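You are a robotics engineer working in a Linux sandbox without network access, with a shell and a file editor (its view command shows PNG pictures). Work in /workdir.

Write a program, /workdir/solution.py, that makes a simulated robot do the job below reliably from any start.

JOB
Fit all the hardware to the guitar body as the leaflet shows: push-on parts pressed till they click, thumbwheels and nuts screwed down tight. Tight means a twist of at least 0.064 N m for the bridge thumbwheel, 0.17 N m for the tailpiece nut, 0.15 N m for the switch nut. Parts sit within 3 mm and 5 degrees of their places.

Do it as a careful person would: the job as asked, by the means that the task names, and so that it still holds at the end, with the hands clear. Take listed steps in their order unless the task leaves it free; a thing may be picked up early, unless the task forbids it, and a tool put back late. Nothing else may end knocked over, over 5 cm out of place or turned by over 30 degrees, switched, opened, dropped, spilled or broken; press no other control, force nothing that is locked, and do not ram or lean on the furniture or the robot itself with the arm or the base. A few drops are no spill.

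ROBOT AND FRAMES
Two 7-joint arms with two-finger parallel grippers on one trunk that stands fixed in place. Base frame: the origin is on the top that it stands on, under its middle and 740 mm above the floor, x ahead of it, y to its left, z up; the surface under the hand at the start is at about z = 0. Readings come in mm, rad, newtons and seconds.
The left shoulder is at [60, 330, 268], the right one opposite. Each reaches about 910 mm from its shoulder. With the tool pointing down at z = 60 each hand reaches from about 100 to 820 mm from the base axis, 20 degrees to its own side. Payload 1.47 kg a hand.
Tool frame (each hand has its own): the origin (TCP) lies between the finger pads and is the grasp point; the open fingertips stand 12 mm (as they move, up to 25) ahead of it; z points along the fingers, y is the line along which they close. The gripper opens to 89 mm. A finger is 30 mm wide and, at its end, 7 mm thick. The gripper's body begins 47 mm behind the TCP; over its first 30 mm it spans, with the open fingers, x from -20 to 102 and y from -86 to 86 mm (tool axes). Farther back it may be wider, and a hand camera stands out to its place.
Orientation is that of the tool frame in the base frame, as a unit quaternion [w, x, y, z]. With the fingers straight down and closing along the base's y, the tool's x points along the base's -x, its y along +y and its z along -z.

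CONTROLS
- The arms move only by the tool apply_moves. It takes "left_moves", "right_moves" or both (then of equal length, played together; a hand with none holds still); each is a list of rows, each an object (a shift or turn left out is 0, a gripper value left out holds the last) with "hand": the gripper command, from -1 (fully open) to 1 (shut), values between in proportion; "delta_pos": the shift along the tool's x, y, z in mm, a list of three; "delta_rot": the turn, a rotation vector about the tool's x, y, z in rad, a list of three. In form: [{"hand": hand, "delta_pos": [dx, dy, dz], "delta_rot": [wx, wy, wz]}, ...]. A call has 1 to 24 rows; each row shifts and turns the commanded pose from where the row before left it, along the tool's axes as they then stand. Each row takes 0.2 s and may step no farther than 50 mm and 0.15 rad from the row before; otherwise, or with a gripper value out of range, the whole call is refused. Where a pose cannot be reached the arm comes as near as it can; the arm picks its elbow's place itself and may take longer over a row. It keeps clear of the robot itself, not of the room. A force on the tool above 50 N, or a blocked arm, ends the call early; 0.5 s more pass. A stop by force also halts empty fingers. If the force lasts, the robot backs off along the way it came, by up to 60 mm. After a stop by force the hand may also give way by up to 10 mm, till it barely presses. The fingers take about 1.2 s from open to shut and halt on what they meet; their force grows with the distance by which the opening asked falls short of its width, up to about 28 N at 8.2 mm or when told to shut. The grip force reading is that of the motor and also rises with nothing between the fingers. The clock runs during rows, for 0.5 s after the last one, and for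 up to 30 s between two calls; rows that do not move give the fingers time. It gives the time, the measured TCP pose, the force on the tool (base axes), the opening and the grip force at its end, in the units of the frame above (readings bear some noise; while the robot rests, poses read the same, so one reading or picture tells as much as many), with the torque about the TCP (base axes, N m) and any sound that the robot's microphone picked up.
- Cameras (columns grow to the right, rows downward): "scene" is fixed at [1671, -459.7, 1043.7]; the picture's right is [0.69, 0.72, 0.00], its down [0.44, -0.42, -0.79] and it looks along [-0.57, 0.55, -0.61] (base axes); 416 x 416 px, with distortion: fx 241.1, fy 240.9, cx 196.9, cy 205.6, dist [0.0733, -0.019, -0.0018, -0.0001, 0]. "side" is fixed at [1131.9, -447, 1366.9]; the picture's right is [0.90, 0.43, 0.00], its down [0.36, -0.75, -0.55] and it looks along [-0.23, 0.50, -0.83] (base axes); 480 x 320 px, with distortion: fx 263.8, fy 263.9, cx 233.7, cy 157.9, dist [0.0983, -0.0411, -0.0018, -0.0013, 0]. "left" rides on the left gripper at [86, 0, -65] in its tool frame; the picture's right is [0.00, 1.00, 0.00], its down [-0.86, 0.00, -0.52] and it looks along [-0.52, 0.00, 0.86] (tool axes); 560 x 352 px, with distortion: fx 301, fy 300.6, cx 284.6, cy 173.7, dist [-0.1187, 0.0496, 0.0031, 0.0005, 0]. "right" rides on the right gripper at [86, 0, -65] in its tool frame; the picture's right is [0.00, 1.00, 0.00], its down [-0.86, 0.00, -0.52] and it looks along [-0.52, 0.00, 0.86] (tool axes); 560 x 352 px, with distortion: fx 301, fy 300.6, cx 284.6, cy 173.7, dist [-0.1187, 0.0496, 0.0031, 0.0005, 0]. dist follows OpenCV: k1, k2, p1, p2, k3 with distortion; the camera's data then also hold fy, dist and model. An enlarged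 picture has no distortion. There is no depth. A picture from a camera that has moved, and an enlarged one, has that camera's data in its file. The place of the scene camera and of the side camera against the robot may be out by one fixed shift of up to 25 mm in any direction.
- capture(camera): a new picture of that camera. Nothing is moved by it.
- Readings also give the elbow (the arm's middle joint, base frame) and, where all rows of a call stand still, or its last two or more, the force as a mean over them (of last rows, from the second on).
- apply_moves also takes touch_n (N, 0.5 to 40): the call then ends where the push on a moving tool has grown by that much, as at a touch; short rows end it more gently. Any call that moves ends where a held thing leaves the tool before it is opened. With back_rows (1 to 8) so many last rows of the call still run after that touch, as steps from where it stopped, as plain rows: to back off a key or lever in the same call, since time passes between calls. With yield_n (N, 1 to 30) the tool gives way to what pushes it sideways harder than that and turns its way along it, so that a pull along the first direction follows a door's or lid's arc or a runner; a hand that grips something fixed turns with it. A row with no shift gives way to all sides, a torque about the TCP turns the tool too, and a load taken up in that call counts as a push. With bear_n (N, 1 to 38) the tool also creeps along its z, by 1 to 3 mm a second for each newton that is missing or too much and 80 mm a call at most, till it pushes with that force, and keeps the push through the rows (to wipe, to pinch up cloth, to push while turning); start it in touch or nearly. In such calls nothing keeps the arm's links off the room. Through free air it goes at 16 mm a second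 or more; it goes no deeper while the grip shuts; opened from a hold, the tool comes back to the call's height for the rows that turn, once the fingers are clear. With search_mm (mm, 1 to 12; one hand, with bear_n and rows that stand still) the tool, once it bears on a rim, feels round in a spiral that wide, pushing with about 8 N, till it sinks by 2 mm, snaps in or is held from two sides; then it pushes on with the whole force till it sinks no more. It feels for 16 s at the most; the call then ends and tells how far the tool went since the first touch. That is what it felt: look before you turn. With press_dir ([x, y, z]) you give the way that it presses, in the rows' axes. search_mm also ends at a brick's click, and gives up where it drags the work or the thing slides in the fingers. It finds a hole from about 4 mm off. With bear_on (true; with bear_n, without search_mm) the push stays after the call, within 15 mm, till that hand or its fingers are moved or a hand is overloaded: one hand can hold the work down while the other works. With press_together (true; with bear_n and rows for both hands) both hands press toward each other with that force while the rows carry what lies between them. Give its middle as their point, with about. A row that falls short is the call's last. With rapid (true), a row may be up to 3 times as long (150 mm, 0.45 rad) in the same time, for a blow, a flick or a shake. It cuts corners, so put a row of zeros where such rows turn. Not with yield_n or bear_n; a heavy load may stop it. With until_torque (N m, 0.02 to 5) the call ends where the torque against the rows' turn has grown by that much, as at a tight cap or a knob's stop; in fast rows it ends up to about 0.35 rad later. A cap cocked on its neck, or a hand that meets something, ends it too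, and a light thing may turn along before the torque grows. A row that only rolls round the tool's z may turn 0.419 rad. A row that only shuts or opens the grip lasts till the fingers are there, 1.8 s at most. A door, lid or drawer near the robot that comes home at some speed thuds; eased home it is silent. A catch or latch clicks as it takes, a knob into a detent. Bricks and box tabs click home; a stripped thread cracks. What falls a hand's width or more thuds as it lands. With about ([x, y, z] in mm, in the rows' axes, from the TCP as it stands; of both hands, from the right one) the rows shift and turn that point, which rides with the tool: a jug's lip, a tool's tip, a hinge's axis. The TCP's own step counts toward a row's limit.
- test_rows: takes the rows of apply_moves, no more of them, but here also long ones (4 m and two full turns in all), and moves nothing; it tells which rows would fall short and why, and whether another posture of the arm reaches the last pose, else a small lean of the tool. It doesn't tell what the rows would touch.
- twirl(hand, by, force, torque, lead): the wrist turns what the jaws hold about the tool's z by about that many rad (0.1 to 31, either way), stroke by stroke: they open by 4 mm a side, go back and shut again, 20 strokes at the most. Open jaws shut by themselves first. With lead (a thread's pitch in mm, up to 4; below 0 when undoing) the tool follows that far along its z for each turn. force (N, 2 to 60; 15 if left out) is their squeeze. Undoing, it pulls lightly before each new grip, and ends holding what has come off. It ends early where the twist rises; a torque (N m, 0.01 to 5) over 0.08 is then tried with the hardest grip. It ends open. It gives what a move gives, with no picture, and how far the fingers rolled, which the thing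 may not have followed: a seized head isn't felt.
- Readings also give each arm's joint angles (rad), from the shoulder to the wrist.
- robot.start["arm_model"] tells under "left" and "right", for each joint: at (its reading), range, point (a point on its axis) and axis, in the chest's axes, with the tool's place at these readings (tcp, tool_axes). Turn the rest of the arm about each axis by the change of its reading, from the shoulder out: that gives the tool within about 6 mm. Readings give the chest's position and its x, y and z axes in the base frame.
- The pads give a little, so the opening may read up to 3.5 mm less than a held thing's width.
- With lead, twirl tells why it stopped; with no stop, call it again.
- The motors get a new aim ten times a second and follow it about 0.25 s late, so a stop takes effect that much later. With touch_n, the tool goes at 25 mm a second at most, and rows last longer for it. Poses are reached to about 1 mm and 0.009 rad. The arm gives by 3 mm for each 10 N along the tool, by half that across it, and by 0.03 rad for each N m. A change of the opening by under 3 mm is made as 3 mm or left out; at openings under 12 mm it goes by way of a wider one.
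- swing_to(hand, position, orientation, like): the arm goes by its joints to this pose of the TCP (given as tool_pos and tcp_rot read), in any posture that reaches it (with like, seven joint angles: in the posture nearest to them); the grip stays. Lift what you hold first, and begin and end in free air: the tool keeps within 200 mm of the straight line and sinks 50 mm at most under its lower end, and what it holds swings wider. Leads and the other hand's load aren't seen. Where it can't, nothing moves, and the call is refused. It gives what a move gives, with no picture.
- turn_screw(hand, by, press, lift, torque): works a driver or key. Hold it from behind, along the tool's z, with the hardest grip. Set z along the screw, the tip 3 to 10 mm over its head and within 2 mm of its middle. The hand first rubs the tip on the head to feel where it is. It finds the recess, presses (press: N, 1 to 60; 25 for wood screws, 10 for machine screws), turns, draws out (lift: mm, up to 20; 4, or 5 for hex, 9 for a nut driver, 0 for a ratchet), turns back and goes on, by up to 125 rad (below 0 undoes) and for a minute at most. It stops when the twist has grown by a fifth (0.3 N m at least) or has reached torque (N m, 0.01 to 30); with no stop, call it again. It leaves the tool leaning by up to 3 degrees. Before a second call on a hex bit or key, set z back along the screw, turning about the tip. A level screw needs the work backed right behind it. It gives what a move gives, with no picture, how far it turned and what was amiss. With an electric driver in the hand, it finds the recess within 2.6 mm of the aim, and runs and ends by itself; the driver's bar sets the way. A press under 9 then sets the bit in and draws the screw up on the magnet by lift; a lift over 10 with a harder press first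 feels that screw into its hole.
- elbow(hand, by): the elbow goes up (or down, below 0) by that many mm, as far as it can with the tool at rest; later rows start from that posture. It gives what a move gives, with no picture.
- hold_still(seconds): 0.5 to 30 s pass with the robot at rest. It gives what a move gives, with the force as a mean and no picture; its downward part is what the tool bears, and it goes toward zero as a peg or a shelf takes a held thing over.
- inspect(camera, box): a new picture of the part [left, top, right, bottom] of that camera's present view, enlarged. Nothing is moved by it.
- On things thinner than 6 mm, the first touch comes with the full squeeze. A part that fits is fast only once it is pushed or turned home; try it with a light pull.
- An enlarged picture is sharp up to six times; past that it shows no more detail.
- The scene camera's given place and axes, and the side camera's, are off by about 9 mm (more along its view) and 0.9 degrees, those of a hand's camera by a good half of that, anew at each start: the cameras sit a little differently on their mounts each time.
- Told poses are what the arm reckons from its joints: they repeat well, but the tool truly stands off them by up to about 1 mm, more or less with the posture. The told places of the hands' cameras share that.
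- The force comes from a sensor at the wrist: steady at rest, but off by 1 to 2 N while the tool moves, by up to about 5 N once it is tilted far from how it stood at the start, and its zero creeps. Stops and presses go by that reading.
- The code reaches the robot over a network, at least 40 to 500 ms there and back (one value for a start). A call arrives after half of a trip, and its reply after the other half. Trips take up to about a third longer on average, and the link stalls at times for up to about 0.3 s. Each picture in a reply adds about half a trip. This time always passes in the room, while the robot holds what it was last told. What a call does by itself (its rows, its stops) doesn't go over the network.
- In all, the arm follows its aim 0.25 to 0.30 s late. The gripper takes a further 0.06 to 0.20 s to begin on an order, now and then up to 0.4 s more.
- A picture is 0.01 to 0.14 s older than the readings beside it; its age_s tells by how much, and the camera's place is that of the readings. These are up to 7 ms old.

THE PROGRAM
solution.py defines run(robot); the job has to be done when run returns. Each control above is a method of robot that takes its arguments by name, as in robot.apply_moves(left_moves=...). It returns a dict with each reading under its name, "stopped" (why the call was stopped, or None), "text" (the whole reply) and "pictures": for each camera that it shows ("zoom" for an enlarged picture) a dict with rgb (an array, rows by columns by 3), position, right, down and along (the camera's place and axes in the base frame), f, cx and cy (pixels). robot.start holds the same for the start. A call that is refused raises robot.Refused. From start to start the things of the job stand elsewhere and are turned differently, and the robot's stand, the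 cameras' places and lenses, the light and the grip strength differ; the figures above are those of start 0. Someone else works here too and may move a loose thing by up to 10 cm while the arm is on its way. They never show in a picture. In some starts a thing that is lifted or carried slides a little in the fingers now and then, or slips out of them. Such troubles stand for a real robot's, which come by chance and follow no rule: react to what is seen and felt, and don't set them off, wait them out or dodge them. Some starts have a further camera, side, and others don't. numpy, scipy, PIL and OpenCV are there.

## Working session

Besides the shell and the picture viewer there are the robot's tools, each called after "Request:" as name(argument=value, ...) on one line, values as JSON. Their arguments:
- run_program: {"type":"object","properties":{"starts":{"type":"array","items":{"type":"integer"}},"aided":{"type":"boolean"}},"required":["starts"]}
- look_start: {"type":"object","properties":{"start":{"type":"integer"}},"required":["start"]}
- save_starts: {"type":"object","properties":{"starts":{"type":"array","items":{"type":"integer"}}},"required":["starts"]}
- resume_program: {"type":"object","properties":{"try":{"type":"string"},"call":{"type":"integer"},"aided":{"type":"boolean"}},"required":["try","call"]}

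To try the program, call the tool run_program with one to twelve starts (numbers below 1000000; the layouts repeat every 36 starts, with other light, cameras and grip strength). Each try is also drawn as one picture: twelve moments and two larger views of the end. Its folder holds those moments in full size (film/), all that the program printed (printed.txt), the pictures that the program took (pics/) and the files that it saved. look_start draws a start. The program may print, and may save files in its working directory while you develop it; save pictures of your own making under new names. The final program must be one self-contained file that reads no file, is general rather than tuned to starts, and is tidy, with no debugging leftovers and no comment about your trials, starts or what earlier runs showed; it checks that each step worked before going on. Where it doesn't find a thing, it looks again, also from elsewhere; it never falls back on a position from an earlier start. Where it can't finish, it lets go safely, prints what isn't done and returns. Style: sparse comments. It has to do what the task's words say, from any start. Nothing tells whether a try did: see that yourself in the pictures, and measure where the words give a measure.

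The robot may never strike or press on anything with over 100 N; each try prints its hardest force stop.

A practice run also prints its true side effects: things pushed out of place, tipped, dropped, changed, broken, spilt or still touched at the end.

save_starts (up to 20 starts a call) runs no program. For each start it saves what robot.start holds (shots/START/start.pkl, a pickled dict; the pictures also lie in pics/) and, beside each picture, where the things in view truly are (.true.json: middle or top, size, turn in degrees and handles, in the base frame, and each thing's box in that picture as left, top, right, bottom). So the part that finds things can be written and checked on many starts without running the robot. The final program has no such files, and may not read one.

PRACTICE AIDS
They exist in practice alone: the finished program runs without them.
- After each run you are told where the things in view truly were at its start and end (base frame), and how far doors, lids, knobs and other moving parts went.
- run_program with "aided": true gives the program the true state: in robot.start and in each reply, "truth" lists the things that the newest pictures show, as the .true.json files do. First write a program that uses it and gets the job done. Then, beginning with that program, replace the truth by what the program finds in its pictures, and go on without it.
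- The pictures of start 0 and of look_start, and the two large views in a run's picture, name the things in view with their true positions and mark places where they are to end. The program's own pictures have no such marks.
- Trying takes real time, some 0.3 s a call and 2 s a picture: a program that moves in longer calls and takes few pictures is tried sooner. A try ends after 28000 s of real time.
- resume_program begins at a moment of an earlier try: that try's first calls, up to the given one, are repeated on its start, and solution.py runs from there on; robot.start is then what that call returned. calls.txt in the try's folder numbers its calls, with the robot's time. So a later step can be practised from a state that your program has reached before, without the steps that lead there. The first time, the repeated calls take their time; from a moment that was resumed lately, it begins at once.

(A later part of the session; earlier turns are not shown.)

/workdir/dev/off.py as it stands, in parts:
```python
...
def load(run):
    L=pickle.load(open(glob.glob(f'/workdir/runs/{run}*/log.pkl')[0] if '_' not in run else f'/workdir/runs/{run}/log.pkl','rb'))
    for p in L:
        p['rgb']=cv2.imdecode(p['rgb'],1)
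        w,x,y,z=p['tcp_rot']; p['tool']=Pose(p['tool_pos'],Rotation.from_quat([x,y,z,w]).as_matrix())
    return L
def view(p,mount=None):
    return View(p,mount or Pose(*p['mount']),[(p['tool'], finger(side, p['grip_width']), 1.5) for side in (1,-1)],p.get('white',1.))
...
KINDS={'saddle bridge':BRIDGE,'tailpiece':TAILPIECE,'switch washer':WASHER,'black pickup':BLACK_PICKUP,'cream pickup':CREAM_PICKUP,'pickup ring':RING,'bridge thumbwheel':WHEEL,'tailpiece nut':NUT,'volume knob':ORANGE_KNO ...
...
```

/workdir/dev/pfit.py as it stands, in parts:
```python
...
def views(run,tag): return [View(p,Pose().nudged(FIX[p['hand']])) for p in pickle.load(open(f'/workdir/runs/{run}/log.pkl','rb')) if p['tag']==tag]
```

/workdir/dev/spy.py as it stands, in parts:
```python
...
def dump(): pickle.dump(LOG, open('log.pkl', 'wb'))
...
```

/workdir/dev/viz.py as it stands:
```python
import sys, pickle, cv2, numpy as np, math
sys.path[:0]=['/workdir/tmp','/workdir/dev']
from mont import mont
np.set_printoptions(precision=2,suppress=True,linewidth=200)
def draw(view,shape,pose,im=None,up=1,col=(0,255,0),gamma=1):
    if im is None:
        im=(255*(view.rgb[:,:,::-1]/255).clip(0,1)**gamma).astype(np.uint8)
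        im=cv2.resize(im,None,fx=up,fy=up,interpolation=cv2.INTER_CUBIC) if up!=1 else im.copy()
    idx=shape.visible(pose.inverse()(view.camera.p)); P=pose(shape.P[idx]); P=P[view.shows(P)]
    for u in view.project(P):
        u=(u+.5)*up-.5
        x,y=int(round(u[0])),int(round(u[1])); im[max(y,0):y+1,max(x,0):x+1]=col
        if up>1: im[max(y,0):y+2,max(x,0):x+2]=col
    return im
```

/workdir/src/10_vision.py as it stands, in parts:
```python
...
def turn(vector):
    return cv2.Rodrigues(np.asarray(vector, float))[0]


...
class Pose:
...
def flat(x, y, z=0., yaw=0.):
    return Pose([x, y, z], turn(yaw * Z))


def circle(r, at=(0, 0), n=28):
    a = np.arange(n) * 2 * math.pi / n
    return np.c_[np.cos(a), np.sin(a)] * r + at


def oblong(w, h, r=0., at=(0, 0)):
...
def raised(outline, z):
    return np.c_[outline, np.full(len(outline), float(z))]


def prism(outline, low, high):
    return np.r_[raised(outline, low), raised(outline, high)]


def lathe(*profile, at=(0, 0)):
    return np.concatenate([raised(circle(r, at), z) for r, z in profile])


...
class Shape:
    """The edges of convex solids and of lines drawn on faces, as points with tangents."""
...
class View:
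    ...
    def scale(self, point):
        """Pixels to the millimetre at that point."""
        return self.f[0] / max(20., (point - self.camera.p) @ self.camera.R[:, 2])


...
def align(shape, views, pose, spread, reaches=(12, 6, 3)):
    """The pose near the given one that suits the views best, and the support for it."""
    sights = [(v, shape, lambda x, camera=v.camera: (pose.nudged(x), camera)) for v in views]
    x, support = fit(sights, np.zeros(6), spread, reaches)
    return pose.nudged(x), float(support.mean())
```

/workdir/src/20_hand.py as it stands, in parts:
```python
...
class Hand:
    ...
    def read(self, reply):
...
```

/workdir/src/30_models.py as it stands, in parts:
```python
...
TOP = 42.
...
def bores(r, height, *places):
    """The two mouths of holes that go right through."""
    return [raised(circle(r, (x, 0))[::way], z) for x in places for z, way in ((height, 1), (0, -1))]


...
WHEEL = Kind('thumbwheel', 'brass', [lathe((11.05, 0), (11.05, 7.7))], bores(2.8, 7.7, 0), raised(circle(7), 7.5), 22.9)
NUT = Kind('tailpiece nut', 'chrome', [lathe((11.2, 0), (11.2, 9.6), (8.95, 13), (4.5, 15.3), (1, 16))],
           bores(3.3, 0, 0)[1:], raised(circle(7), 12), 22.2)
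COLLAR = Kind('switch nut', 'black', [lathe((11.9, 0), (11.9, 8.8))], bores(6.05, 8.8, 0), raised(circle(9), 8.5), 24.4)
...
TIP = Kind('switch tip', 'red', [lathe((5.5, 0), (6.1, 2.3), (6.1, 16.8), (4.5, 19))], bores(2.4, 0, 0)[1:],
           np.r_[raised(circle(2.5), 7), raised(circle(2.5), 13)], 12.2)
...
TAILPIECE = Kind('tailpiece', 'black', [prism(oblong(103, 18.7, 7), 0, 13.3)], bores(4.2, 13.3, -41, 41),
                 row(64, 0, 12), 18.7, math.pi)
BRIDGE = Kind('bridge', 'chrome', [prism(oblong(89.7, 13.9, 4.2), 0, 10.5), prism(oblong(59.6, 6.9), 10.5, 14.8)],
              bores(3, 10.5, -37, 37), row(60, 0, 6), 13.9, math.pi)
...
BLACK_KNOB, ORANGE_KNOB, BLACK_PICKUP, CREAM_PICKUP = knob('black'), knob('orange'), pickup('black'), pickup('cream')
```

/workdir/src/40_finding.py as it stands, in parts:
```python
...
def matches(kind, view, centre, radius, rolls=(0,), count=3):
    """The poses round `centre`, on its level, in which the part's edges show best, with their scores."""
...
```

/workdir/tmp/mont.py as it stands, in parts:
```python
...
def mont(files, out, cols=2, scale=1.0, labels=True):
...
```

Request:
run_program(starts=[59,36,52,48,43,44], aided=true)

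```text
start 59: the program ran to its end; ended at 237 s after 158 calls; force stops 0; side effects: none; picture: runs/019_start59/film.png
truly, at the start (base frame, mm): guitar body middle [515.0, -76.0, 35.0], turned 90.0 degrees; saddle bridge middle [403.0, 193.0, 16.0], turned -14.0 degrees; tailpiece middle [438.0, 327.0, 15.0], turned 90.0 degrees; switch washer middle [520.0, 205.0, 19.0], turned 90.0 degrees; black pickup middle [613.0, -369.0, 22.0], turned 96.0 degrees; pickup ring middle [512.0, -369.0, 12.0], turned 87.0 degrees; cream pickup middle [613.0, -461.0, 22.0], turned 82.0 degrees; pickup ring middle [500.0, -508.0, 12.0], turned 172.0 degrees; bridge thumbwheel middle [520.0, 265.0, 12.0], turned 90.0 degrees; tailpiece nut middle [464.0, 205.0, 16.0], turned 90.0 degrees; bridge thumbwheel middle [524.0, 343.0, 12.0], turned -1.0 degrees; tailpiece nut middle [455.0, 262.0, 16.0], turned 14.0 degrees; volume knob middle [449.0, 403.0, 9.0], turned 138.0 degrees; volume knob middle [606.0, 359.0, 17.0], turned 67.0 degrees; tone knob middle [573.0, 313.0, 17.0], turned -32.0 degrees; tone knob middle [575.0, 205.0, 17.0], turned 90.0 degrees
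truly, at the end (base frame, mm): guitar body middle [515.0, -76.0, 35.0], turned 90.0 degrees; saddle bridge middle [403.0, 193.0, 16.0], turned -14.0 degrees; tailpiece middle [438.0, 327.0, 15.0], turned 90.0 degrees; switch washer middle [520.0, 205.0, 19.0], turned 90.0 degrees; black pickup middle [613.0, -369.0, 22.0], turned 96.0 degrees; pickup ring middle [512.0, -369.0, 12.0], turned 87.0 degrees; cream pickup middle [613.0, -461.0, 22.0], turned 82.0 degrees; pickup ring middle [500.0, -508.0, 12.0], turned 172.0 degrees; bridge thumbwheel middle [520.0, 265.0, 12.0], turned 90.0 degrees; tailpiece nut middle [464.0, 205.0, 16.0], turned 90.0 degrees; bridge thumbwheel middle [524.0, 343.0, 12.0], turned -1.0 degrees; tailpiece nut middle [455.0, 262.0, 16.0], turned 14.0 degrees; volume knob middle [449.0, 403.0, 9.0], turned 138.0 degrees; volume knob middle [606.0, 359.0, 17.0], turned 67.0 degrees; tone knob middle [573.0, 313.0, 17.0], turned -32.0 degrees; tone knob middle [575.0, 205.0, 17.0], turned 90.0 degrees

start 36: the program ran to its end; ended at 212 s after 162 calls; force stops 0; side effects: none; picture: runs/019_start36/film.png
truly, at the start (base frame, mm): guitar body middle [539.0, -35.0, 35.0], turned 93.0 degrees; saddle bridge middle [337.0, 300.0, 7.0], turned -180.0 degrees; tailpiece middle [438.0, 377.0, 15.0], turned 90.0 degrees; switch washer middle [520.0, 255.0, 19.0], turned 90.0 degrees; black pickup middle [659.0, -312.0, 22.0], turned -19.0 degrees; pickup ring middle [512.0, -319.0, 12.0], turned 87.0 degrees; cream pickup middle [613.0, -411.0, 22.0], turned 82.0 degrees; pickup ring middle [498.0, -441.0, 12.0], turned -167.0 degrees; bridge thumbwheel middle [520.0, 315.0, 12.0], turned 90.0 degrees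; tailpiece nut middle [420.0, 266.0, 16.0], turned 131.0 degrees; bridge thumbwheel middle [534.0, 379.0, 12.0], turned 34.0 degrees; tailpiece nut middle [463.0, 264.0, 16.0], turned -105.0 degrees; volume knob middle [583.0, 264.0, 17.0], turned -42.0 degrees; volume knob middle [398.0, 461.0, 9.0], turned 62.0 degrees; tone knob middle [616.0, 346.0, 17.0], turned -65.0 degrees; tone knob middle [609.0, 473.0, 9.0], turned -96.0 degrees
truly, at the end (base frame, mm): guitar body middle [539.0, -35.0, 35.0], turned 93.0 degrees; saddle bridge middle [337.0, 300.0, 7.0], turned -180.0 degrees; tailpiece middle [438.0, 377.0, 15.0], turned 90.0 degrees; switch washer middle [520.0, 255.0, 19.0], turned 90.0 degrees; black pickup middle [659.0, -312.0, 22.0], turned -19.0 degrees; pickup ring middle [512.0, -319.0, 12.0], turned 87.0 degrees; cream pickup middle [613.0, -411.0, 22.0], turned 82.0 degrees; pickup ring middle [498.0, -441.0, 12.0], turned -167.0 degrees; bridge thumbwheel middle [520.0, 315.0, 12.0], turned 90.0 degrees; tailpiece nut middle [420.0, 266.0, 16.0], turned 131.0 degrees; bridge thumbwheel middle [534.0, 379.0, 12.0], turned 34.0 degrees; tailpiece nut middle [463.0, 264.0, 16.0], turned -105.0 degrees; volume knob middle [583.0, 264.0, 17.0], turned -42.0 degrees; volume knob middle [398.0, 461.0, 9.0], turned 62.0 degrees; tone knob middle [616.0, 346.0, 17.0], turned -65.0 degrees; tone knob middle [609.0, 473.0, 9.0], turned -96.0 degrees

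start 52: the program ran to its end; ended at 182 s after 152 calls; force stops 0; side effects: none; picture: runs/019_start52/film.png
truly, at the start (base frame, mm): guitar body middle [518.0, -31.0, 35.0], turned 90.0 degrees; saddle bridge middle [356.0, 247.0, 12.0], turned 129.0 degrees; tailpiece middle [438.0, 377.0, 15.0], turned 90.0 degrees; switch washer middle [520.0, 255.0, 19.0], turned 90.0 degrees; black pickup middle [668.0, -288.0, 21.0], turned -78.0 degrees; pickup ring middle [546.0, -309.0, 12.0], turned -16.0 degrees; cream pickup middle [613.0, -411.0, 22.0], turned 82.0 degrees; pickup ring middle [499.0, -427.0, 12.0], turned 99.0 degrees; bridge thumbwheel middle [520.0, 315.0, 12.0], turned 90.0 degrees; tailpiece nut middle [464.0, 255.0, 16.0], turned 90.0 degrees; bridge thumbwheel middle [520.0, 373.0, 12.0], turned 90.0 degrees; tailpiece nut middle [464.0, 311.0, 16.0], turned 90.0 degrees; volume knob middle [443.0, 451.0, 9.0], turned 59.0 degrees; volume knob middle [387.0, 444.0, 9.0], turned -10.0 degrees; tone knob middle [590.0, 338.0, 17.0], turned -127.0 degrees; tone knob middle [583.0, 266.0, 17.0], turned 118.0 degrees
truly, at the end (base frame, mm): guitar body middle [518.0, -31.0, 35.0], turned 90.0 degrees; saddle bridge middle [356.0, 247.0, 12.0], turned 129.0 degrees; tailpiece middle [438.0, 377.0, 15.0], turned 90.0 degrees; switch washer middle [520.0, 255.0, 19.0], turned 90.0 degrees; black pickup middle [668.0, -288.0, 21.0], turned -78.0 degrees; pickup ring middle [546.0, -309.0, 12.0], turned -16.0 degrees; cream pickup middle [613.0, -411.0, 22.0], turned 82.0 degrees; pickup ring middle [499.0, -427.0, 12.0], turned 99.0 degrees; bridge thumbwheel middle [520.0, 315.0, 12.0], turned 90.0 degrees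; tailpiece nut middle [464.0, 255.0, 16.0], turned 90.0 degrees; bridge thumbwheel middle [520.0, 373.0, 12.0], turned 90.0 degrees; tailpiece nut middle [464.0, 311.0, 16.0], turned 90.0 degrees; volume knob middle [443.0, 451.0, 9.0], turned 59.0 degrees; volume knob middle [387.0, 444.0, 9.0], turned -10.0 degrees; tone knob middle [590.0, 338.0, 17.0], turned -127.0 degrees; tone knob middle [583.0, 266.0, 17.0], turned 118.0 degrees

start 48: the program ran to its end; ended at 170 s after 152 calls; force stops 0; side effects: none; picture: runs/019_start48/film.png
truly, at the start (base frame, mm): guitar body middle [508.0, 21.0, 35.0], turned 87.0 degrees; saddle bridge middle [400.0, 354.0, 16.0], turned 39.0 degrees; tailpiece middle [438.0, 427.0, 15.0], turned 90.0 degrees; switch washer middle [520.0, 305.0, 19.0], turned 90.0 degrees; black pickup middle [613.0, -269.0, 22.0], turned 96.0 degrees; pickup ring middle [512.0, -269.0, 12.0], turned 87.0 degrees; cream pickup middle [613.0, -361.0, 22.0], turned 82.0 degrees; pickup ring middle [512.0, -361.0, 12.0], turned 92.0 degrees; bridge thumbwheel middle [511.0, 377.0, 12.0], turned 92.0 degrees; tailpiece nut middle [464.0, 305.0, 16.0], turned 90.0 degrees; bridge thumbwheel middle [520.0, 423.0, 12.0], turned 90.0 degrees; tailpiece nut middle [464.0, 361.0, 16.0], turned 90.0 degrees; volume knob middle [606.0, 418.0, 17.0], turned -158.0 degrees; volume knob middle [539.0, 523.0, 9.0], turned 130.0 degrees; tone knob middle [630.0, 365.0, 17.0], turned 90.0 degrees; tone knob middle [475.0, 520.0, 9.0], turned 155.0 degrees
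truly, at the end (base frame, mm): guitar body middle [508.0, 21.0, 35.0], turned 87.0 degrees; saddle bridge middle [400.0, 354.0, 16.0], turned 39.0 degrees; tailpiece middle [438.0, 427.0, 15.0], turned 90.0 degrees; switch washer middle [520.0, 305.0, 19.0], turned 90.0 degrees; black pickup middle [613.0, -269.0, 22.0], turned 96.0 degrees; pickup ring middle [512.0, -269.0, 12.0], turned 87.0 degrees; cream pickup middle [613.0, -361.0, 22.0], turned 82.0 degrees; pickup ring middle [512.0, -361.0, 12.0], turned 92.0 degrees; bridge thumbwheel middle [511.0, 377.0, 12.0], turned 92.0 degrees; tailpiece nut middle [464.0, 305.0, 16.0], turned 90.0 degrees; bridge thumbwheel middle [520.0, 423.0, 12.0], turned 90.0 degrees; tailpiece nut middle [464.0, 361.0, 16.0], turned 90.0 degrees; volume knob middle [606.0, 418.0, 17.0], turned -158.0 degrees; volume knob middle [539.0, 523.0, 9.0], turned 130.0 degrees; tone knob middle [630.0, 365.0, 17.0], turned 90.0 degrees; tone knob middle [475.0, 520.0, 9.0], turned 155.0 degrees

start 43: the program ran to its end; ended at 179 s after 162 calls; force stops 0; side effects: none; picture: runs/019_start43/film.png
truly, at the start (base frame, mm): guitar body middle [514.0, 31.0, 35.0], turned 88.0 degrees; saddle bridge middle [379.0, 308.0, 15.0], turned 109.0 degrees; tailpiece middle [438.0, 427.0, 15.0], turned 90.0 degrees; switch washer middle [520.0, 305.0, 19.0], turned 90.0 degrees; black pickup middle [613.0, -269.0, 22.0], turned 96.0 degrees; pickup ring middle [512.0, -269.0, 12.0], turned 87.0 degrees; cream pickup middle [613.0, -361.0, 22.0], turned 82.0 degrees; pickup ring middle [512.0, -361.0, 12.0], turned 92.0 degrees; bridge thumbwheel middle [520.0, 365.0, 12.0], turned 90.0 degrees; tailpiece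 nut middle [464.0, 305.0, 16.0], turned 90.0 degrees; bridge thumbwheel middle [520.0, 423.0, 12.0], turned 90.0 degrees; tailpiece nut middle [450.0, 365.0, 16.0], turned 170.0 degrees; volume knob middle [630.0, 305.0, 17.0], turned 90.0 degrees; volume knob middle [497.0, 525.0, 9.0], turned -110.0 degrees; tone knob middle [612.0, 386.0, 17.0], turned -162.0 degrees; tone knob middle [429.0, 491.0, 9.0], turned 123.0 degrees
truly, at the end (base frame, mm): guitar body middle [514.0, 31.0, 35.0], turned 88.0 degrees; saddle bridge middle [379.0, 308.0, 15.0], turned 109.0 degrees; tailpiece middle [438.0, 427.0, 15.0], turned 90.0 degrees; switch washer middle [520.0, 305.0, 19.0], turned 90.0 degrees; black pickup middle [613.0, -269.0, 22.0], turned 96.0 degrees; pickup ring middle [512.0, -269.0, 12.0], turned 87.0 degrees; cream pickup middle [613.0, -361.0, 22.0], turned 82.0 degrees; pickup ring middle [512.0, -361.0, 12.0], turned 92.0 degrees; bridge thumbwheel middle [520.0, 365.0, 12.0], turned 90.0 degrees; tailpiece nut middle [464.0, 305.0, 16.0], turned 90.0 degrees; bridge thumbwheel middle [520.0, 423.0, 12.0], turned 90.0 degrees; tailpiece nut middle [450.0, 365.0, 16.0], turned 170.0 degrees; volume knob middle [630.0, 305.0, 17.0], turned 90.0 degrees; volume knob middle [497.0, 525.0, 9.0], turned -110.0 degrees; tone knob middle [612.0, 386.0, 17.0], turned -162.0 degrees; tone knob middle [429.0, 491.0, 9.0], turned 123.0 degrees

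start 44: the program ran to its end; ended at 195 s after 162 calls; force stops 0; side effects: none; picture: runs/019_start44/film.png
truly, at the start (base frame, mm): guitar body middle [524.0, -67.0, 35.0], turned 89.0 degrees; saddle bridge middle [352.0, 328.0, 8.0], turned -2.0 degrees; tailpiece middle [438.0, 327.0, 15.0], turned 90.0 degrees; switch washer middle [520.0, 205.0, 19.0], turned 90.0 degrees; black pickup middle [663.0, -337.0, 22.0], turned -103.0 degrees; pickup ring middle [531.0, -352.0, 12.0], turned -125.0 degrees; cream pickup middle [618.0, -465.0, 22.0], turned 82.0 degrees; pickup ring middle [501.0, -458.0, 12.0], turned 58.0 degrees; bridge thumbwheel middle [520.0, 265.0, 12.0], turned 90.0 degrees; tailpiece nut middle [464.0, 205.0, 16.0], turned 90.0 degrees; bridge thumbwheel middle [538.0, 341.0, 12.0], turned -92.0 degrees; tailpiece nut middle [426.0, 249.0, 16.0], turned -175.0 degrees; volume knob middle [630.0, 205.0, 17.0], turned 90.0 degrees; volume knob middle [635.0, 359.0, 17.0], turned -39.0 degrees; tone knob middle [617.0, 278.0, 17.0], turned -49.0 degrees; tone knob middle [575.0, 205.0, 17.0], turned 90.0 degrees
truly, at the end (base frame, mm): guitar body middle [524.0, -67.0, 35.0], turned 89.0 degrees; saddle bridge middle [352.0, 328.0, 8.0], turned -2.0 degrees; tailpiece middle [438.0, 327.0, 15.0], turned 90.0 degrees; switch washer middle [520.0, 205.0, 19.0], turned 90.0 degrees; black pickup middle [663.0, -337.0, 22.0], turned -103.0 degrees; pickup ring middle [531.0, -352.0, 12.0], turned -125.0 degrees; cream pickup middle [618.0, -465.0, 22.0], turned 82.0 degrees; pickup ring middle [501.0, -458.0, 12.0], turned 58.0 degrees; bridge thumbwheel middle [520.0, 265.0, 12.0], turned 90.0 degrees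; tailpiece nut middle [464.0, 205.0, 16.0], turned 90.0 degrees; bridge thumbwheel middle [538.0, 341.0, 12.0], turned -92.0 degrees; tailpiece nut middle [426.0, 249.0, 16.0], turned -175.0 degrees; volume knob middle [630.0, 205.0, 17.0], turned 90.0 degrees; volume knob middle [635.0, 359.0, 17.0], turned -39.0 degrees; tone knob middle [617.0, 278.0, 17.0], turned -49.0 degrees; tone knob middle [575.0, 205.0, 17.0], turned 90.0 degrees
```

```bash
cd /workdir; cat >> dev/off.py <<'E'
PAIRS=['018_start63']+[f'019_start{s}' for s in (59,36,52,48,43,44)]
E
cat > tmp/v4.py <<'E'
exec(open('dev/off.py').read())
ims=[]
for run in PAIRS[1:]:
    ims+=[p['rgb'][:,:,::-1].copy() for p in load(run) if isinstance(p['tag'],tuple) and p['tag'][1] in('switch tip','pickguard')]
mont(ims,'tmp/a.png',5,.66)
E
python3 tmp/v4.py
```

```text
(no output)
```

View /workdir/tmp/a.png

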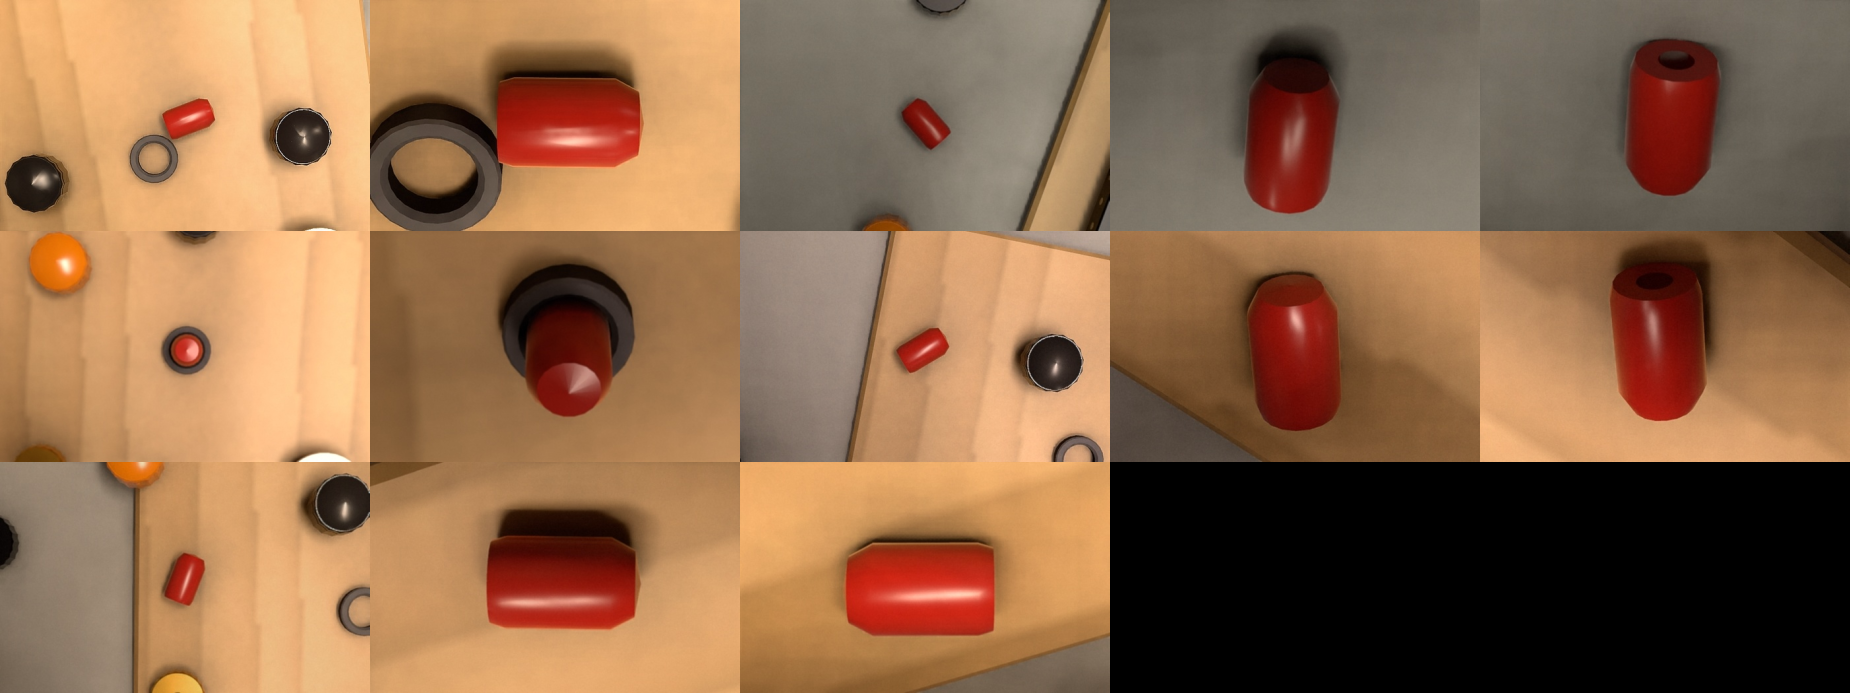

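```bash
cd /workdir && cat > tmp/v5.py <<'E'
exec(open('dev/off.py').read())
ims=[]
for run in PAIRS[:6]:
    ims+=[p['rgb'][:,:,::-1].copy() for p in load(run) if p['tag']=='tile' and p['hand']=='right'][:1]
mont(ims,'tmp/a.png',3,1)
E
python3 tmp/v5.py; ls runs/012_start0/pics runs/013_start0/pics | head -20; grep -n -A12 "== guard" runs/013_start0/printed.txt | cut -c1-200
```

```text
runs/012_start0/pics:
219_zoom.json
219_zoom.png

runs/013_start0/pics:
220_zoom.json
220_zoom.png
221_left.json
221_left.png
222_right.json
222_right.png
234_zoom.json
234_zoom.png
237_zoom.json
237_zoom.png
243_zoom.json
243_zoom.png
256_zoom.json
256_zoom.png
259_zoom.json
42:== guard
43--1.5723878678197172
44-  #36 t=708 apply_moves r  p=[533.6, -63.2, 108.6] F=[0.2, 0.6, -0.2] Mz=0.02 w=68.0 g=0.0  
45-  #37 t=712 apply_moves r  p=[415.8, -329.4, 84.1] F=[0.4, 0.6, -0.1] Mz=0.01 w=68.0 g=0.0  
46-  #39 t=713 apply_moves r  p=[416.2, -329.1, 58.8] F=[0.0, 0.6, -0.1] Mz=0.02 w=68.0 g=0.1  
47-  #40 t=715 apply_moves r {'touch_n': 5} p=[416.1, -329.6, 39.4] F=[0.0, 0.8, -0.1] Mz=0.03 w=68.0 g=0.1  
48-  #41 t=717 apply_moves r  p=[416.0, -329.6, 39.4] F=[-0.1, 0.4, 0.1] Mz=0.02 w=53.2 g=27.3  
49-  #42 t=718 apply_moves r  p=[415.3, -329.1, 84.2] F=[0.5, 0.3, -0.7] Mz=0.0 w=53.2 g=26.7  
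50-  #44 t=722 apply_moves r  p=[613.2, 51.9, 162.9] F=[0.4, 0.6, -0.4] Mz=0.0 w=53.2 g=26.9 STOP:row 15 the arm was blocked (upper arm on something outside) ['right hand out of reach, approached as f
51-  #45 t=723 apply_moves r  p=[612.3, 50.1, 181.4] F=[0.2, 0.7, -0.1] Mz=0.01 w=53.2 g=27.8  ['right hand out of reach, approached as far as the arm can: row 1 (row 1: the arm is stretched; short by
52-Traceback (most recent call last):
53-  File "<frozen runpy>", line 203, in _run_module_as_main
54-  File "<frozen runpy>", line 88, in _run_code
```

View /workdir/tmp/a.png

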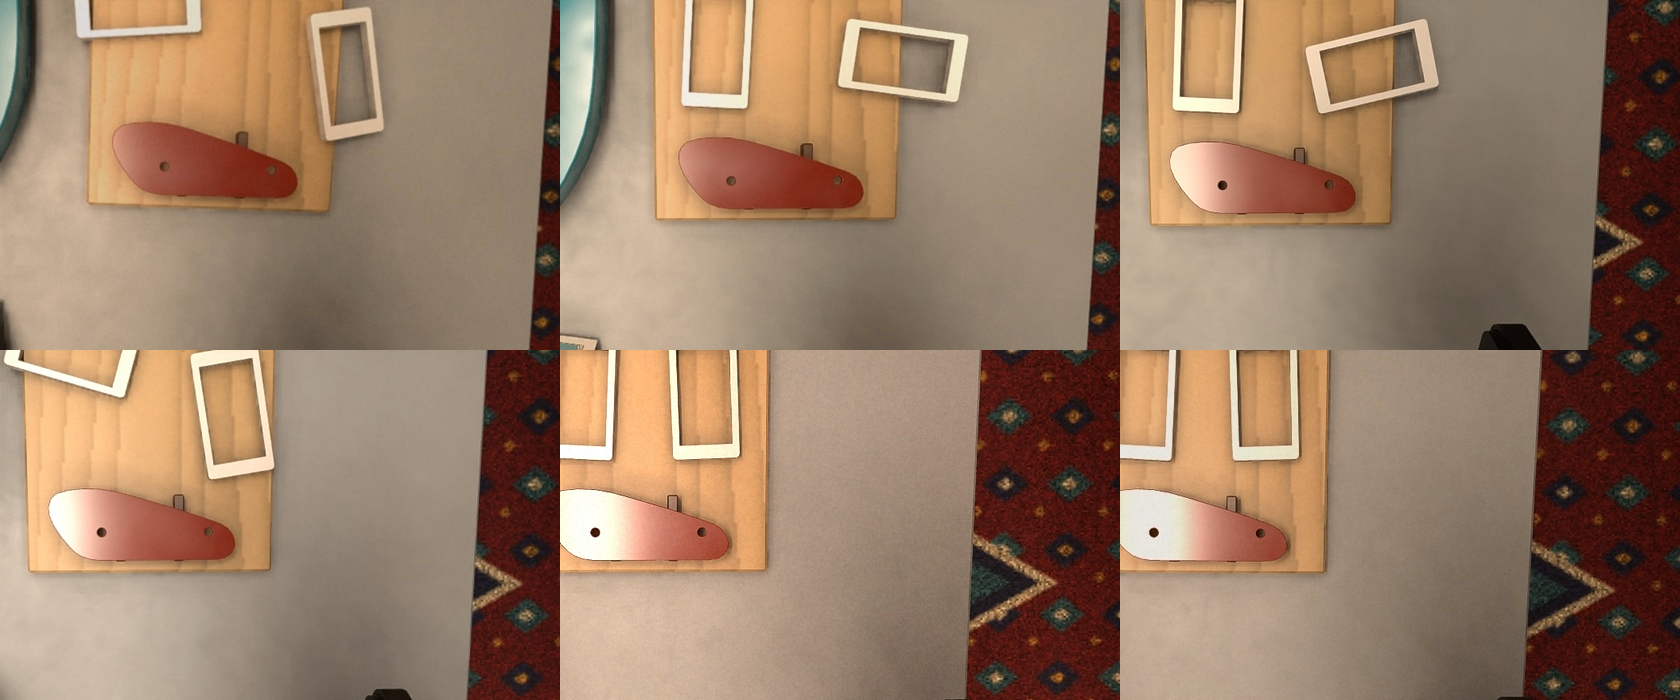

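```bash
cd /workdir && cat >> src/40_finding.py <<'E'


def settle(kind, views, guess):
    """The best fit in two views, for a guess from the first at whatever height or slant the part lies."""
    eye, middle = views[0].camera.p, guess(kind.middle)
    lowest = guess(kind.points)[:, 2].min()
    slants = [np.zeros(3)] + [s * np.cross(Z, guess.R[:, 0]) for s in (0.17, -0.17) if kind.period]
    spread = [3, 3, 3] + ([8, 8, 8] if kind.period else [3, 3, 3] if guess.R[2, 2] > 0.9 else [8, 8, 15])
    fits = []
    for level in (0, 5, 9, 18, 26) + (TOP,) * bool(lowest > 20):
        at = middle + (middle - eye) * (level - lowest) / (middle - eye)[2]
        for slant in slants:
            R = turn(slant) @ guess.R
            fits.append(align(kind.shape, views, Pose(at - R @ kind.middle, R), spread, (12, 6)))
    return align(kind.shape, views, max(fits, key=lambda f: f[1])[0], spread, (8, 4, 3))
E
cat > tmp/p1.py <<'E'
exec(open('dev/off.py').read())
cv2.setNumThreads(1)
def pairs(run):
    L=[p for p in load(run) if isinstance(p['tag'],tuple)]; out=[]
    for p in L:
        if p['tag'][0]=='top': top=p
        else: out.append((KINDS[p['tag'][1]],np.array(p['tag'][2]),top,p))
    return out
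ROLLS={TIP:(0,math.pi/2),BRIDGE:(0,math.pi/2)}
def solve(k,c,V):
    best=None
    for s,g in matches(k,V[0],np.r_[c[:2],4.],6,ROLLS.get(k,(0,)),1):
        gs=[g]
        if abs(g.R[2,2])<.5 and k is TIP: gs.append(Pose(g(k.middle))@flat(0,0,0,math.pi)@Pose(-g(k.middle))@g)
        for g in gs:
            r=settle(k,V,g)
            if best is None or r[1]>best[1]: best=r
    return best
def one(run):
    out=[]
    for k,c,a,b in pairs(run):
        V=[view(a),view(b)]; t=time.time(); r=solve(k,c,V)
        out.append((run,k.name,c,r[0].p,r[0].R,r[1],time.time()-t) if r else None)
    return out
if __name__=='__main__':
    from multiprocessing import Pool
    with Pool(2) as P: R=P.map(one,PAIRS)
    pickle.dump(R,open('tmp/p1.pkl','wb'))
    for k in KINDS.values():
        a=[r for x in R for r in x if r and r[1]==k.name]
        if not a: continue
        e=np.array([Pose(r[3],r[4])(k.middle)-r[2] for r in a]); tilt=np.degrees(np.arccos([abs(r[4][2,2]) for r in a]))
        print(f'{k.name:14s}',len(a),'err',e.mean(0),e.std(0),np.abs(e).max(0),'sup',np.percentile([r[5] for r in a],[0,50,100]),'tilt',np.percentile(tilt,[50,100]),f't={np.mean([r[6] for r in a]):.2f}')
    print(sum(r is None for x in R for r in x))
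E
export OMP_NUM_THREADS=1 OPENBLAS_NUM_THREADS=1; time python3 tmp/p1.py
cat > tmp/p2.py <<'E'
__name__='x'; exec(open('tmp/p1.py').read())
R=pickle.load(open('tmp/p1.pkl','rb')); ims=[]; seen={}
for i in (1,2):
  for (k,c,a,b),r in zip(pairs(PAIRS[i]),R[i]):
    if k in (WHEEL,NUT,ORANGE_KNOB,COLLAR,TIP,BRIDGE,TAILPIECE,CREAM_PICKUP,BLACK_PICKUP) and seen.get(k,0)<(2 if k in(BRIDGE,TIP,NUT) else 1) :
        seen[k]=seen.get(k,0)+1; ims.append(draw(view(b),k.shape,Pose(r[3],r[4]),im=(255*(b['rgb'][:,:,::-1]/255)**.7).astype(np.uint8).copy()))
mont(ims,'tmp/a.png',4,.9)
E
python3 tmp/p2.py
```

```text
bridge         7 err [ 0.32 -0.   -1.81] [0.65 0.74 3.33] [1.2  1.07 8.85] sup [0.63 0.7  0.71] tilt [10.76 85.48] t=0.24
tailpiece      7 err [ 0.15 -0.32 -1.38] [0.57 0.56 0.77] [0.89 1.23 2.55] sup [0.81 0.84 0.91] tilt [ 1.9  14.12] t=0.10
switch washer  7 err [ 0.37 -0.61  0.58] [0.45 0.5  0.49] [1.02 1.15 1.33] sup [0.87 0.88 0.92] tilt [0.68 0.92] t=0.03
black pickup   7 err [ 0.2  -0.28 -0.26] [0.49 0.75 0.39] [1.19 1.87 1.13] sup [0.75 0.8  0.83] tilt [ 0.55 10.06] t=0.15
cream pickup   7 err [ 0.03 -0.5  -0.41] [0.27 0.66 0.25] [0.63 2.   0.76] sup [0.79 0.8  0.81] tilt [0.41 0.66] t=0.15
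pickup ring    14 err [ 0.07 -0.34 -0.53] [0.5  0.61 0.49] [1.34 1.76 1.49] sup [0.89 0.95 0.96] tilt [ 0.3  12.94] t=0.12
thumbwheel     14 err [ 0.43 -0.55  0.02] [0.54 0.58 0.49] [1.15 1.34 1.2 ] sup [0.66 0.75 0.77] tilt [2.47 3.73] t=0.03
tailpiece nut  14 err [-0.21 -0.24  0.2 ] [0.93 0.66 1.56] [1.87 1.29 3.12] sup [0.41 0.61 0.67] tilt [4.08 6.45] t=0.03
orange knob    14 err [ 0.52 -0.67  1.17] [0.59 0.74 0.53] [1.29 1.78 2.24] sup [0.55 0.6  0.69] tilt [3.91 5.06] t=0.04
black knob     14 err [ 0.44 -0.71  1.13] [0.44 0.63 0.39] [1.05 1.46 1.93] sup [0.55 0.66 0.7 ] tilt [3.76 5.44] t=0.04
switch nut     6 err [ 0.49 -0.14 -0.09] [0.47 0.82 0.52] [1.11 1.4  0.98] sup [0.74 0.75 0.77] tilt [1.72 2.09] t=0.03
switch tip     10 err [-0.26 -0.46  1.94] [0.89 0.92 7.91] [ 1.23  1.88 23.65] sup [0.45 0.56 0.73] tilt [89.24 89.95] t=0.08
0
real	0m6.283s
user	0m10.565s
sys	0m0.156s
```

View /workdir/tmp/a.png

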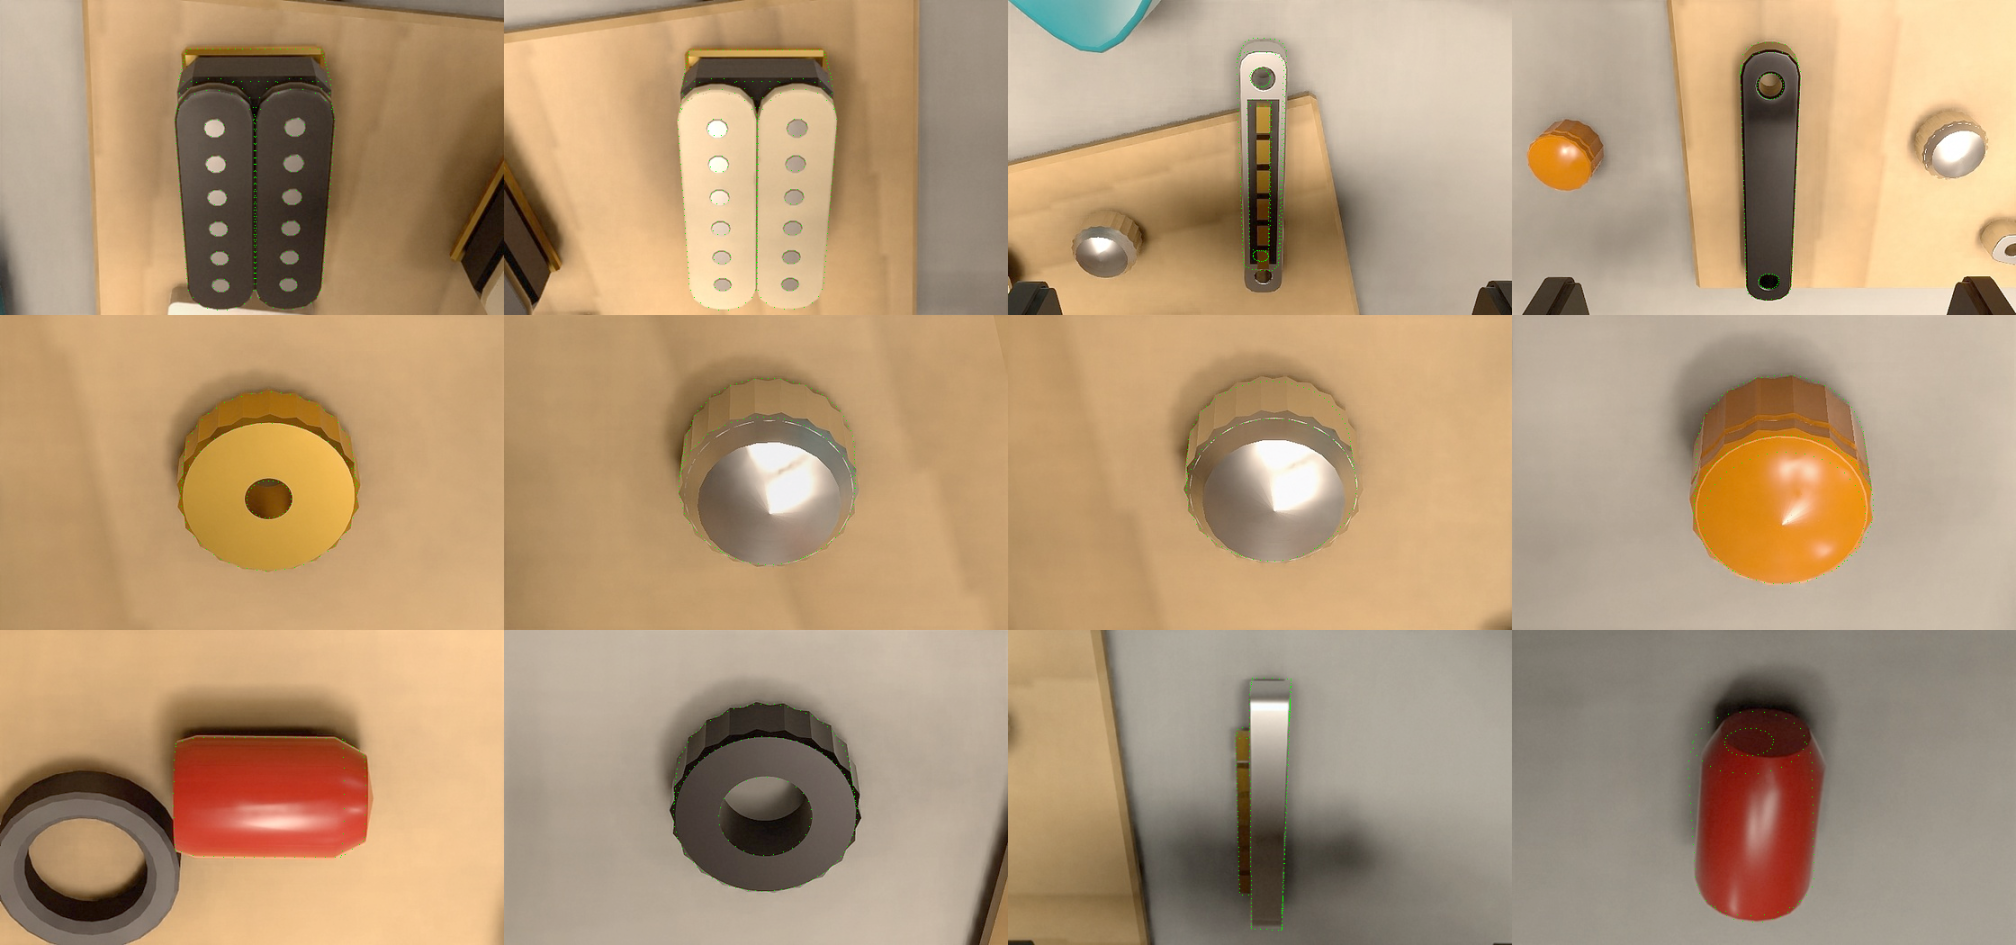

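```bash
cd /workdir && cat >> dev/off.py <<'E'
def small(p,c,lim=4.):
    v=view(p); s=lim/v.scale(np.array(c,float))
    if s>=1: return v
    q=dict(p); H,W=p['rgb'].shape[:2]; w,h=round(W*s),round(H*s); sx,sy=w/W,h/H
    q['rgb']=cv2.resize(p['rgb'],(w,h),interpolation=cv2.INTER_AREA); q['f']=p['f']*sx; q['fy']=p.get('fy',p['f'])*sy; q['cx']=(p['cx']+.5)*sx-.5; q['cy']=(p['cy']+.5)*sy-.5
    return view(q)
E
cat > tmp/p3.py <<'E'
__name__='x'; exec(open('tmp/p1.py').read()); __name__='__main__'
from multiprocessing import Pool
ring=lambda r,z:raised(circle(r),z)
M={
 'nut':(NUT,[11.1,9.6,8.95,13,16],lambda q:Shape([lathe((q[0],0),(q[0],q[1]),(q[2],q[3]),(.3,q[4]))],[ring(q[2],q[3]+.01),ring(q[0]+.01,q[1])],step=1.)),
 'knob':(ORANGE_KNOB,[11.1,13,10.7,15.2,18.8],lambda q:Shape([lathe((q[0],0),(q[0],q[1]),(q[2],q[3]),(.3,q[4]))],[ring(q[2]+.01,q[3]+.01)],step=1.)),
 'tip':(TIP,[5.5,2.3,6.1,15.5,4.3,18.6,19.3,2.4],lambda q:Shape([lathe((q[0],0),(q[2],q[1]),(q[2],q[3]),(q[4],q[5]),(.3,q[6]))],bores(q[7],0,0)[1:],step=1.)),
 'tail':(TAILPIECE,[103,18.7,8,11,13.3,2,4.2,41],lambda q:Shape([np.r_[prism(oblong(q[0],q[1],q[2]),0,q[3]),raised(oblong(q[0]-2*q[5],q[1]-2*q[5],q[2]-q[5]),q[4])]],bores(q[6],q[4],-q[7],q[7]),step=2.)),
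 'bridge':(BRIDGE,[89.7,13.9,4.2,10.5,59.6,6.9,14.8,3,37,62,10.5],lambda q:Shape([prism(oblong(q[0],q[1],q[2]),0,q[3]),prism(oblong(q[4],q[5]),q[3],q[6])],bores(q[7],q[3],-q[8],q[8])+[raised(oblong(q[9],q[10]),q[3]+.01)],step=2.)),
 'wheel':(WHEEL,[11.05,7.7,2.8],lambda q:Shape([lathe((q[0],0),(q[0],q[1]))],bores(q[2],q[1],0),step=1.)),
 'collar':(COLLAR,[11.9,8.8,6.05],lambda q:Shape([lathe((q[0],0),(q[0],q[1]))],bores(q[2],q[1],0),step=1.)),
}
def job(name):
    K,q,f=M[name]; q=np.array(q,float); D=[]
    for run in PAIRS:
        for k,c,a,b in pairs(run):
            if k is K or (K is ORANGE_KNOB and k is BLACK_KNOB and len(D)%2):
                V=[small(a,c),small(b,c,5.)]; r=solve(k,c,[V[0],small(b,c,3.)]); p=r[0]
                if abs(p(k.middle)[2]-c[2])>2.5: continue
                if not K.period and K is not TIP: p=Pose([*p(k.middle)[:2],0 if c[2]-k.height/2<4 else 8])
                D.append([V,p])
    D=D[:14]
    spread=[1,1,1]+([2,2,2] if K.period or K is TIP else [.01,.01,0])
    def sc(q,upd=False):
        S=f(q); t=[]
        for d in D:
            p,s=align(S,d[0],d[1],spread,(8,5,3) if upd else (3,)); t.append(s)
            if upd: d[1]=p
        return np.mean(t)
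    s0=sc(q,True)
    for st in (.5,.3,.15):
        for i in range(len(q)):
            q=max([q+np.eye(len(q))[i]*st*m for m in (0,-1,1,-2,2)],key=sc)
        s=sc(q,True)
    print(name,len(D),f'{s0:.3f}->{s:.3f}',q,'z',np.array([d[1].p[2] for d in D]),flush=True)
    return [draw(d[0][1],f(q),d[1],up=2 if not K.period else 1,gamma=.7) for d in D[2:4]]
import types
for n in M:
    pass
ims=[i for n in M for i in job(n)]
mont(ims,'tmp/a.png',4,.8)
E
export OMP_NUM_THREADS=1 OPENBLAS_NUM_THREADS=1; time python3 tmp/p3.py
```

```text
nut 11 0.690->0.692 [11.25  9.6   8.95 13.   17.15] z [9.74 9.28 8.59 8.65 8.69 8.59 9.7  9.52 8.2  8.25 8.47]
knob 14 0.704->0.830 [11.25 14.3  11.2  14.9  19.6 ] z [ 9.06  0.71 -0.01  8.32  8.09  0.26  0.07 -0.1   8.74  1.14  8.14  0.08  8.03  8.4 ]
tip 9 0.634->0.761 [ 5.6   2.9   6.1  15.8   4.45 19.1  19.4   2.4 ] z [ 8.93  6.97 12.73  6.1   8.85 12.43 12.35 12.13 14.3 ]
tail 6 0.588->0.868 [103.4   19.15   8.3   10.7   14.75   0.4    4.05  41.1 ] z [6.92 6.23 6.59 5.54 7.02 5.75]
bridge 7 0.671->0.716 [89.   13.4   5.5   9.9  60.45  6.4  14.5   3.15 36.7  61.    9.2 ] z [10.29 10.04 11.64  5.19 10.79  8.91  1.52]
wheel 14 0.765->0.862 [10.75  9.1   2.8 ] z [8.16 7.28 6.16 7.19 6.75 6.91 6.8  6.87 7.32 7.5  6.34 6.85 6.62 6.86]
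collar 6 0.770->0.788 [12.05  9.    6.05] z [ 8.86 -0.67 -0.01 -0.15 -0.37 -0.4 ]
real	0m32.232s
user	0m32.031s
sys	0m0.148s
```

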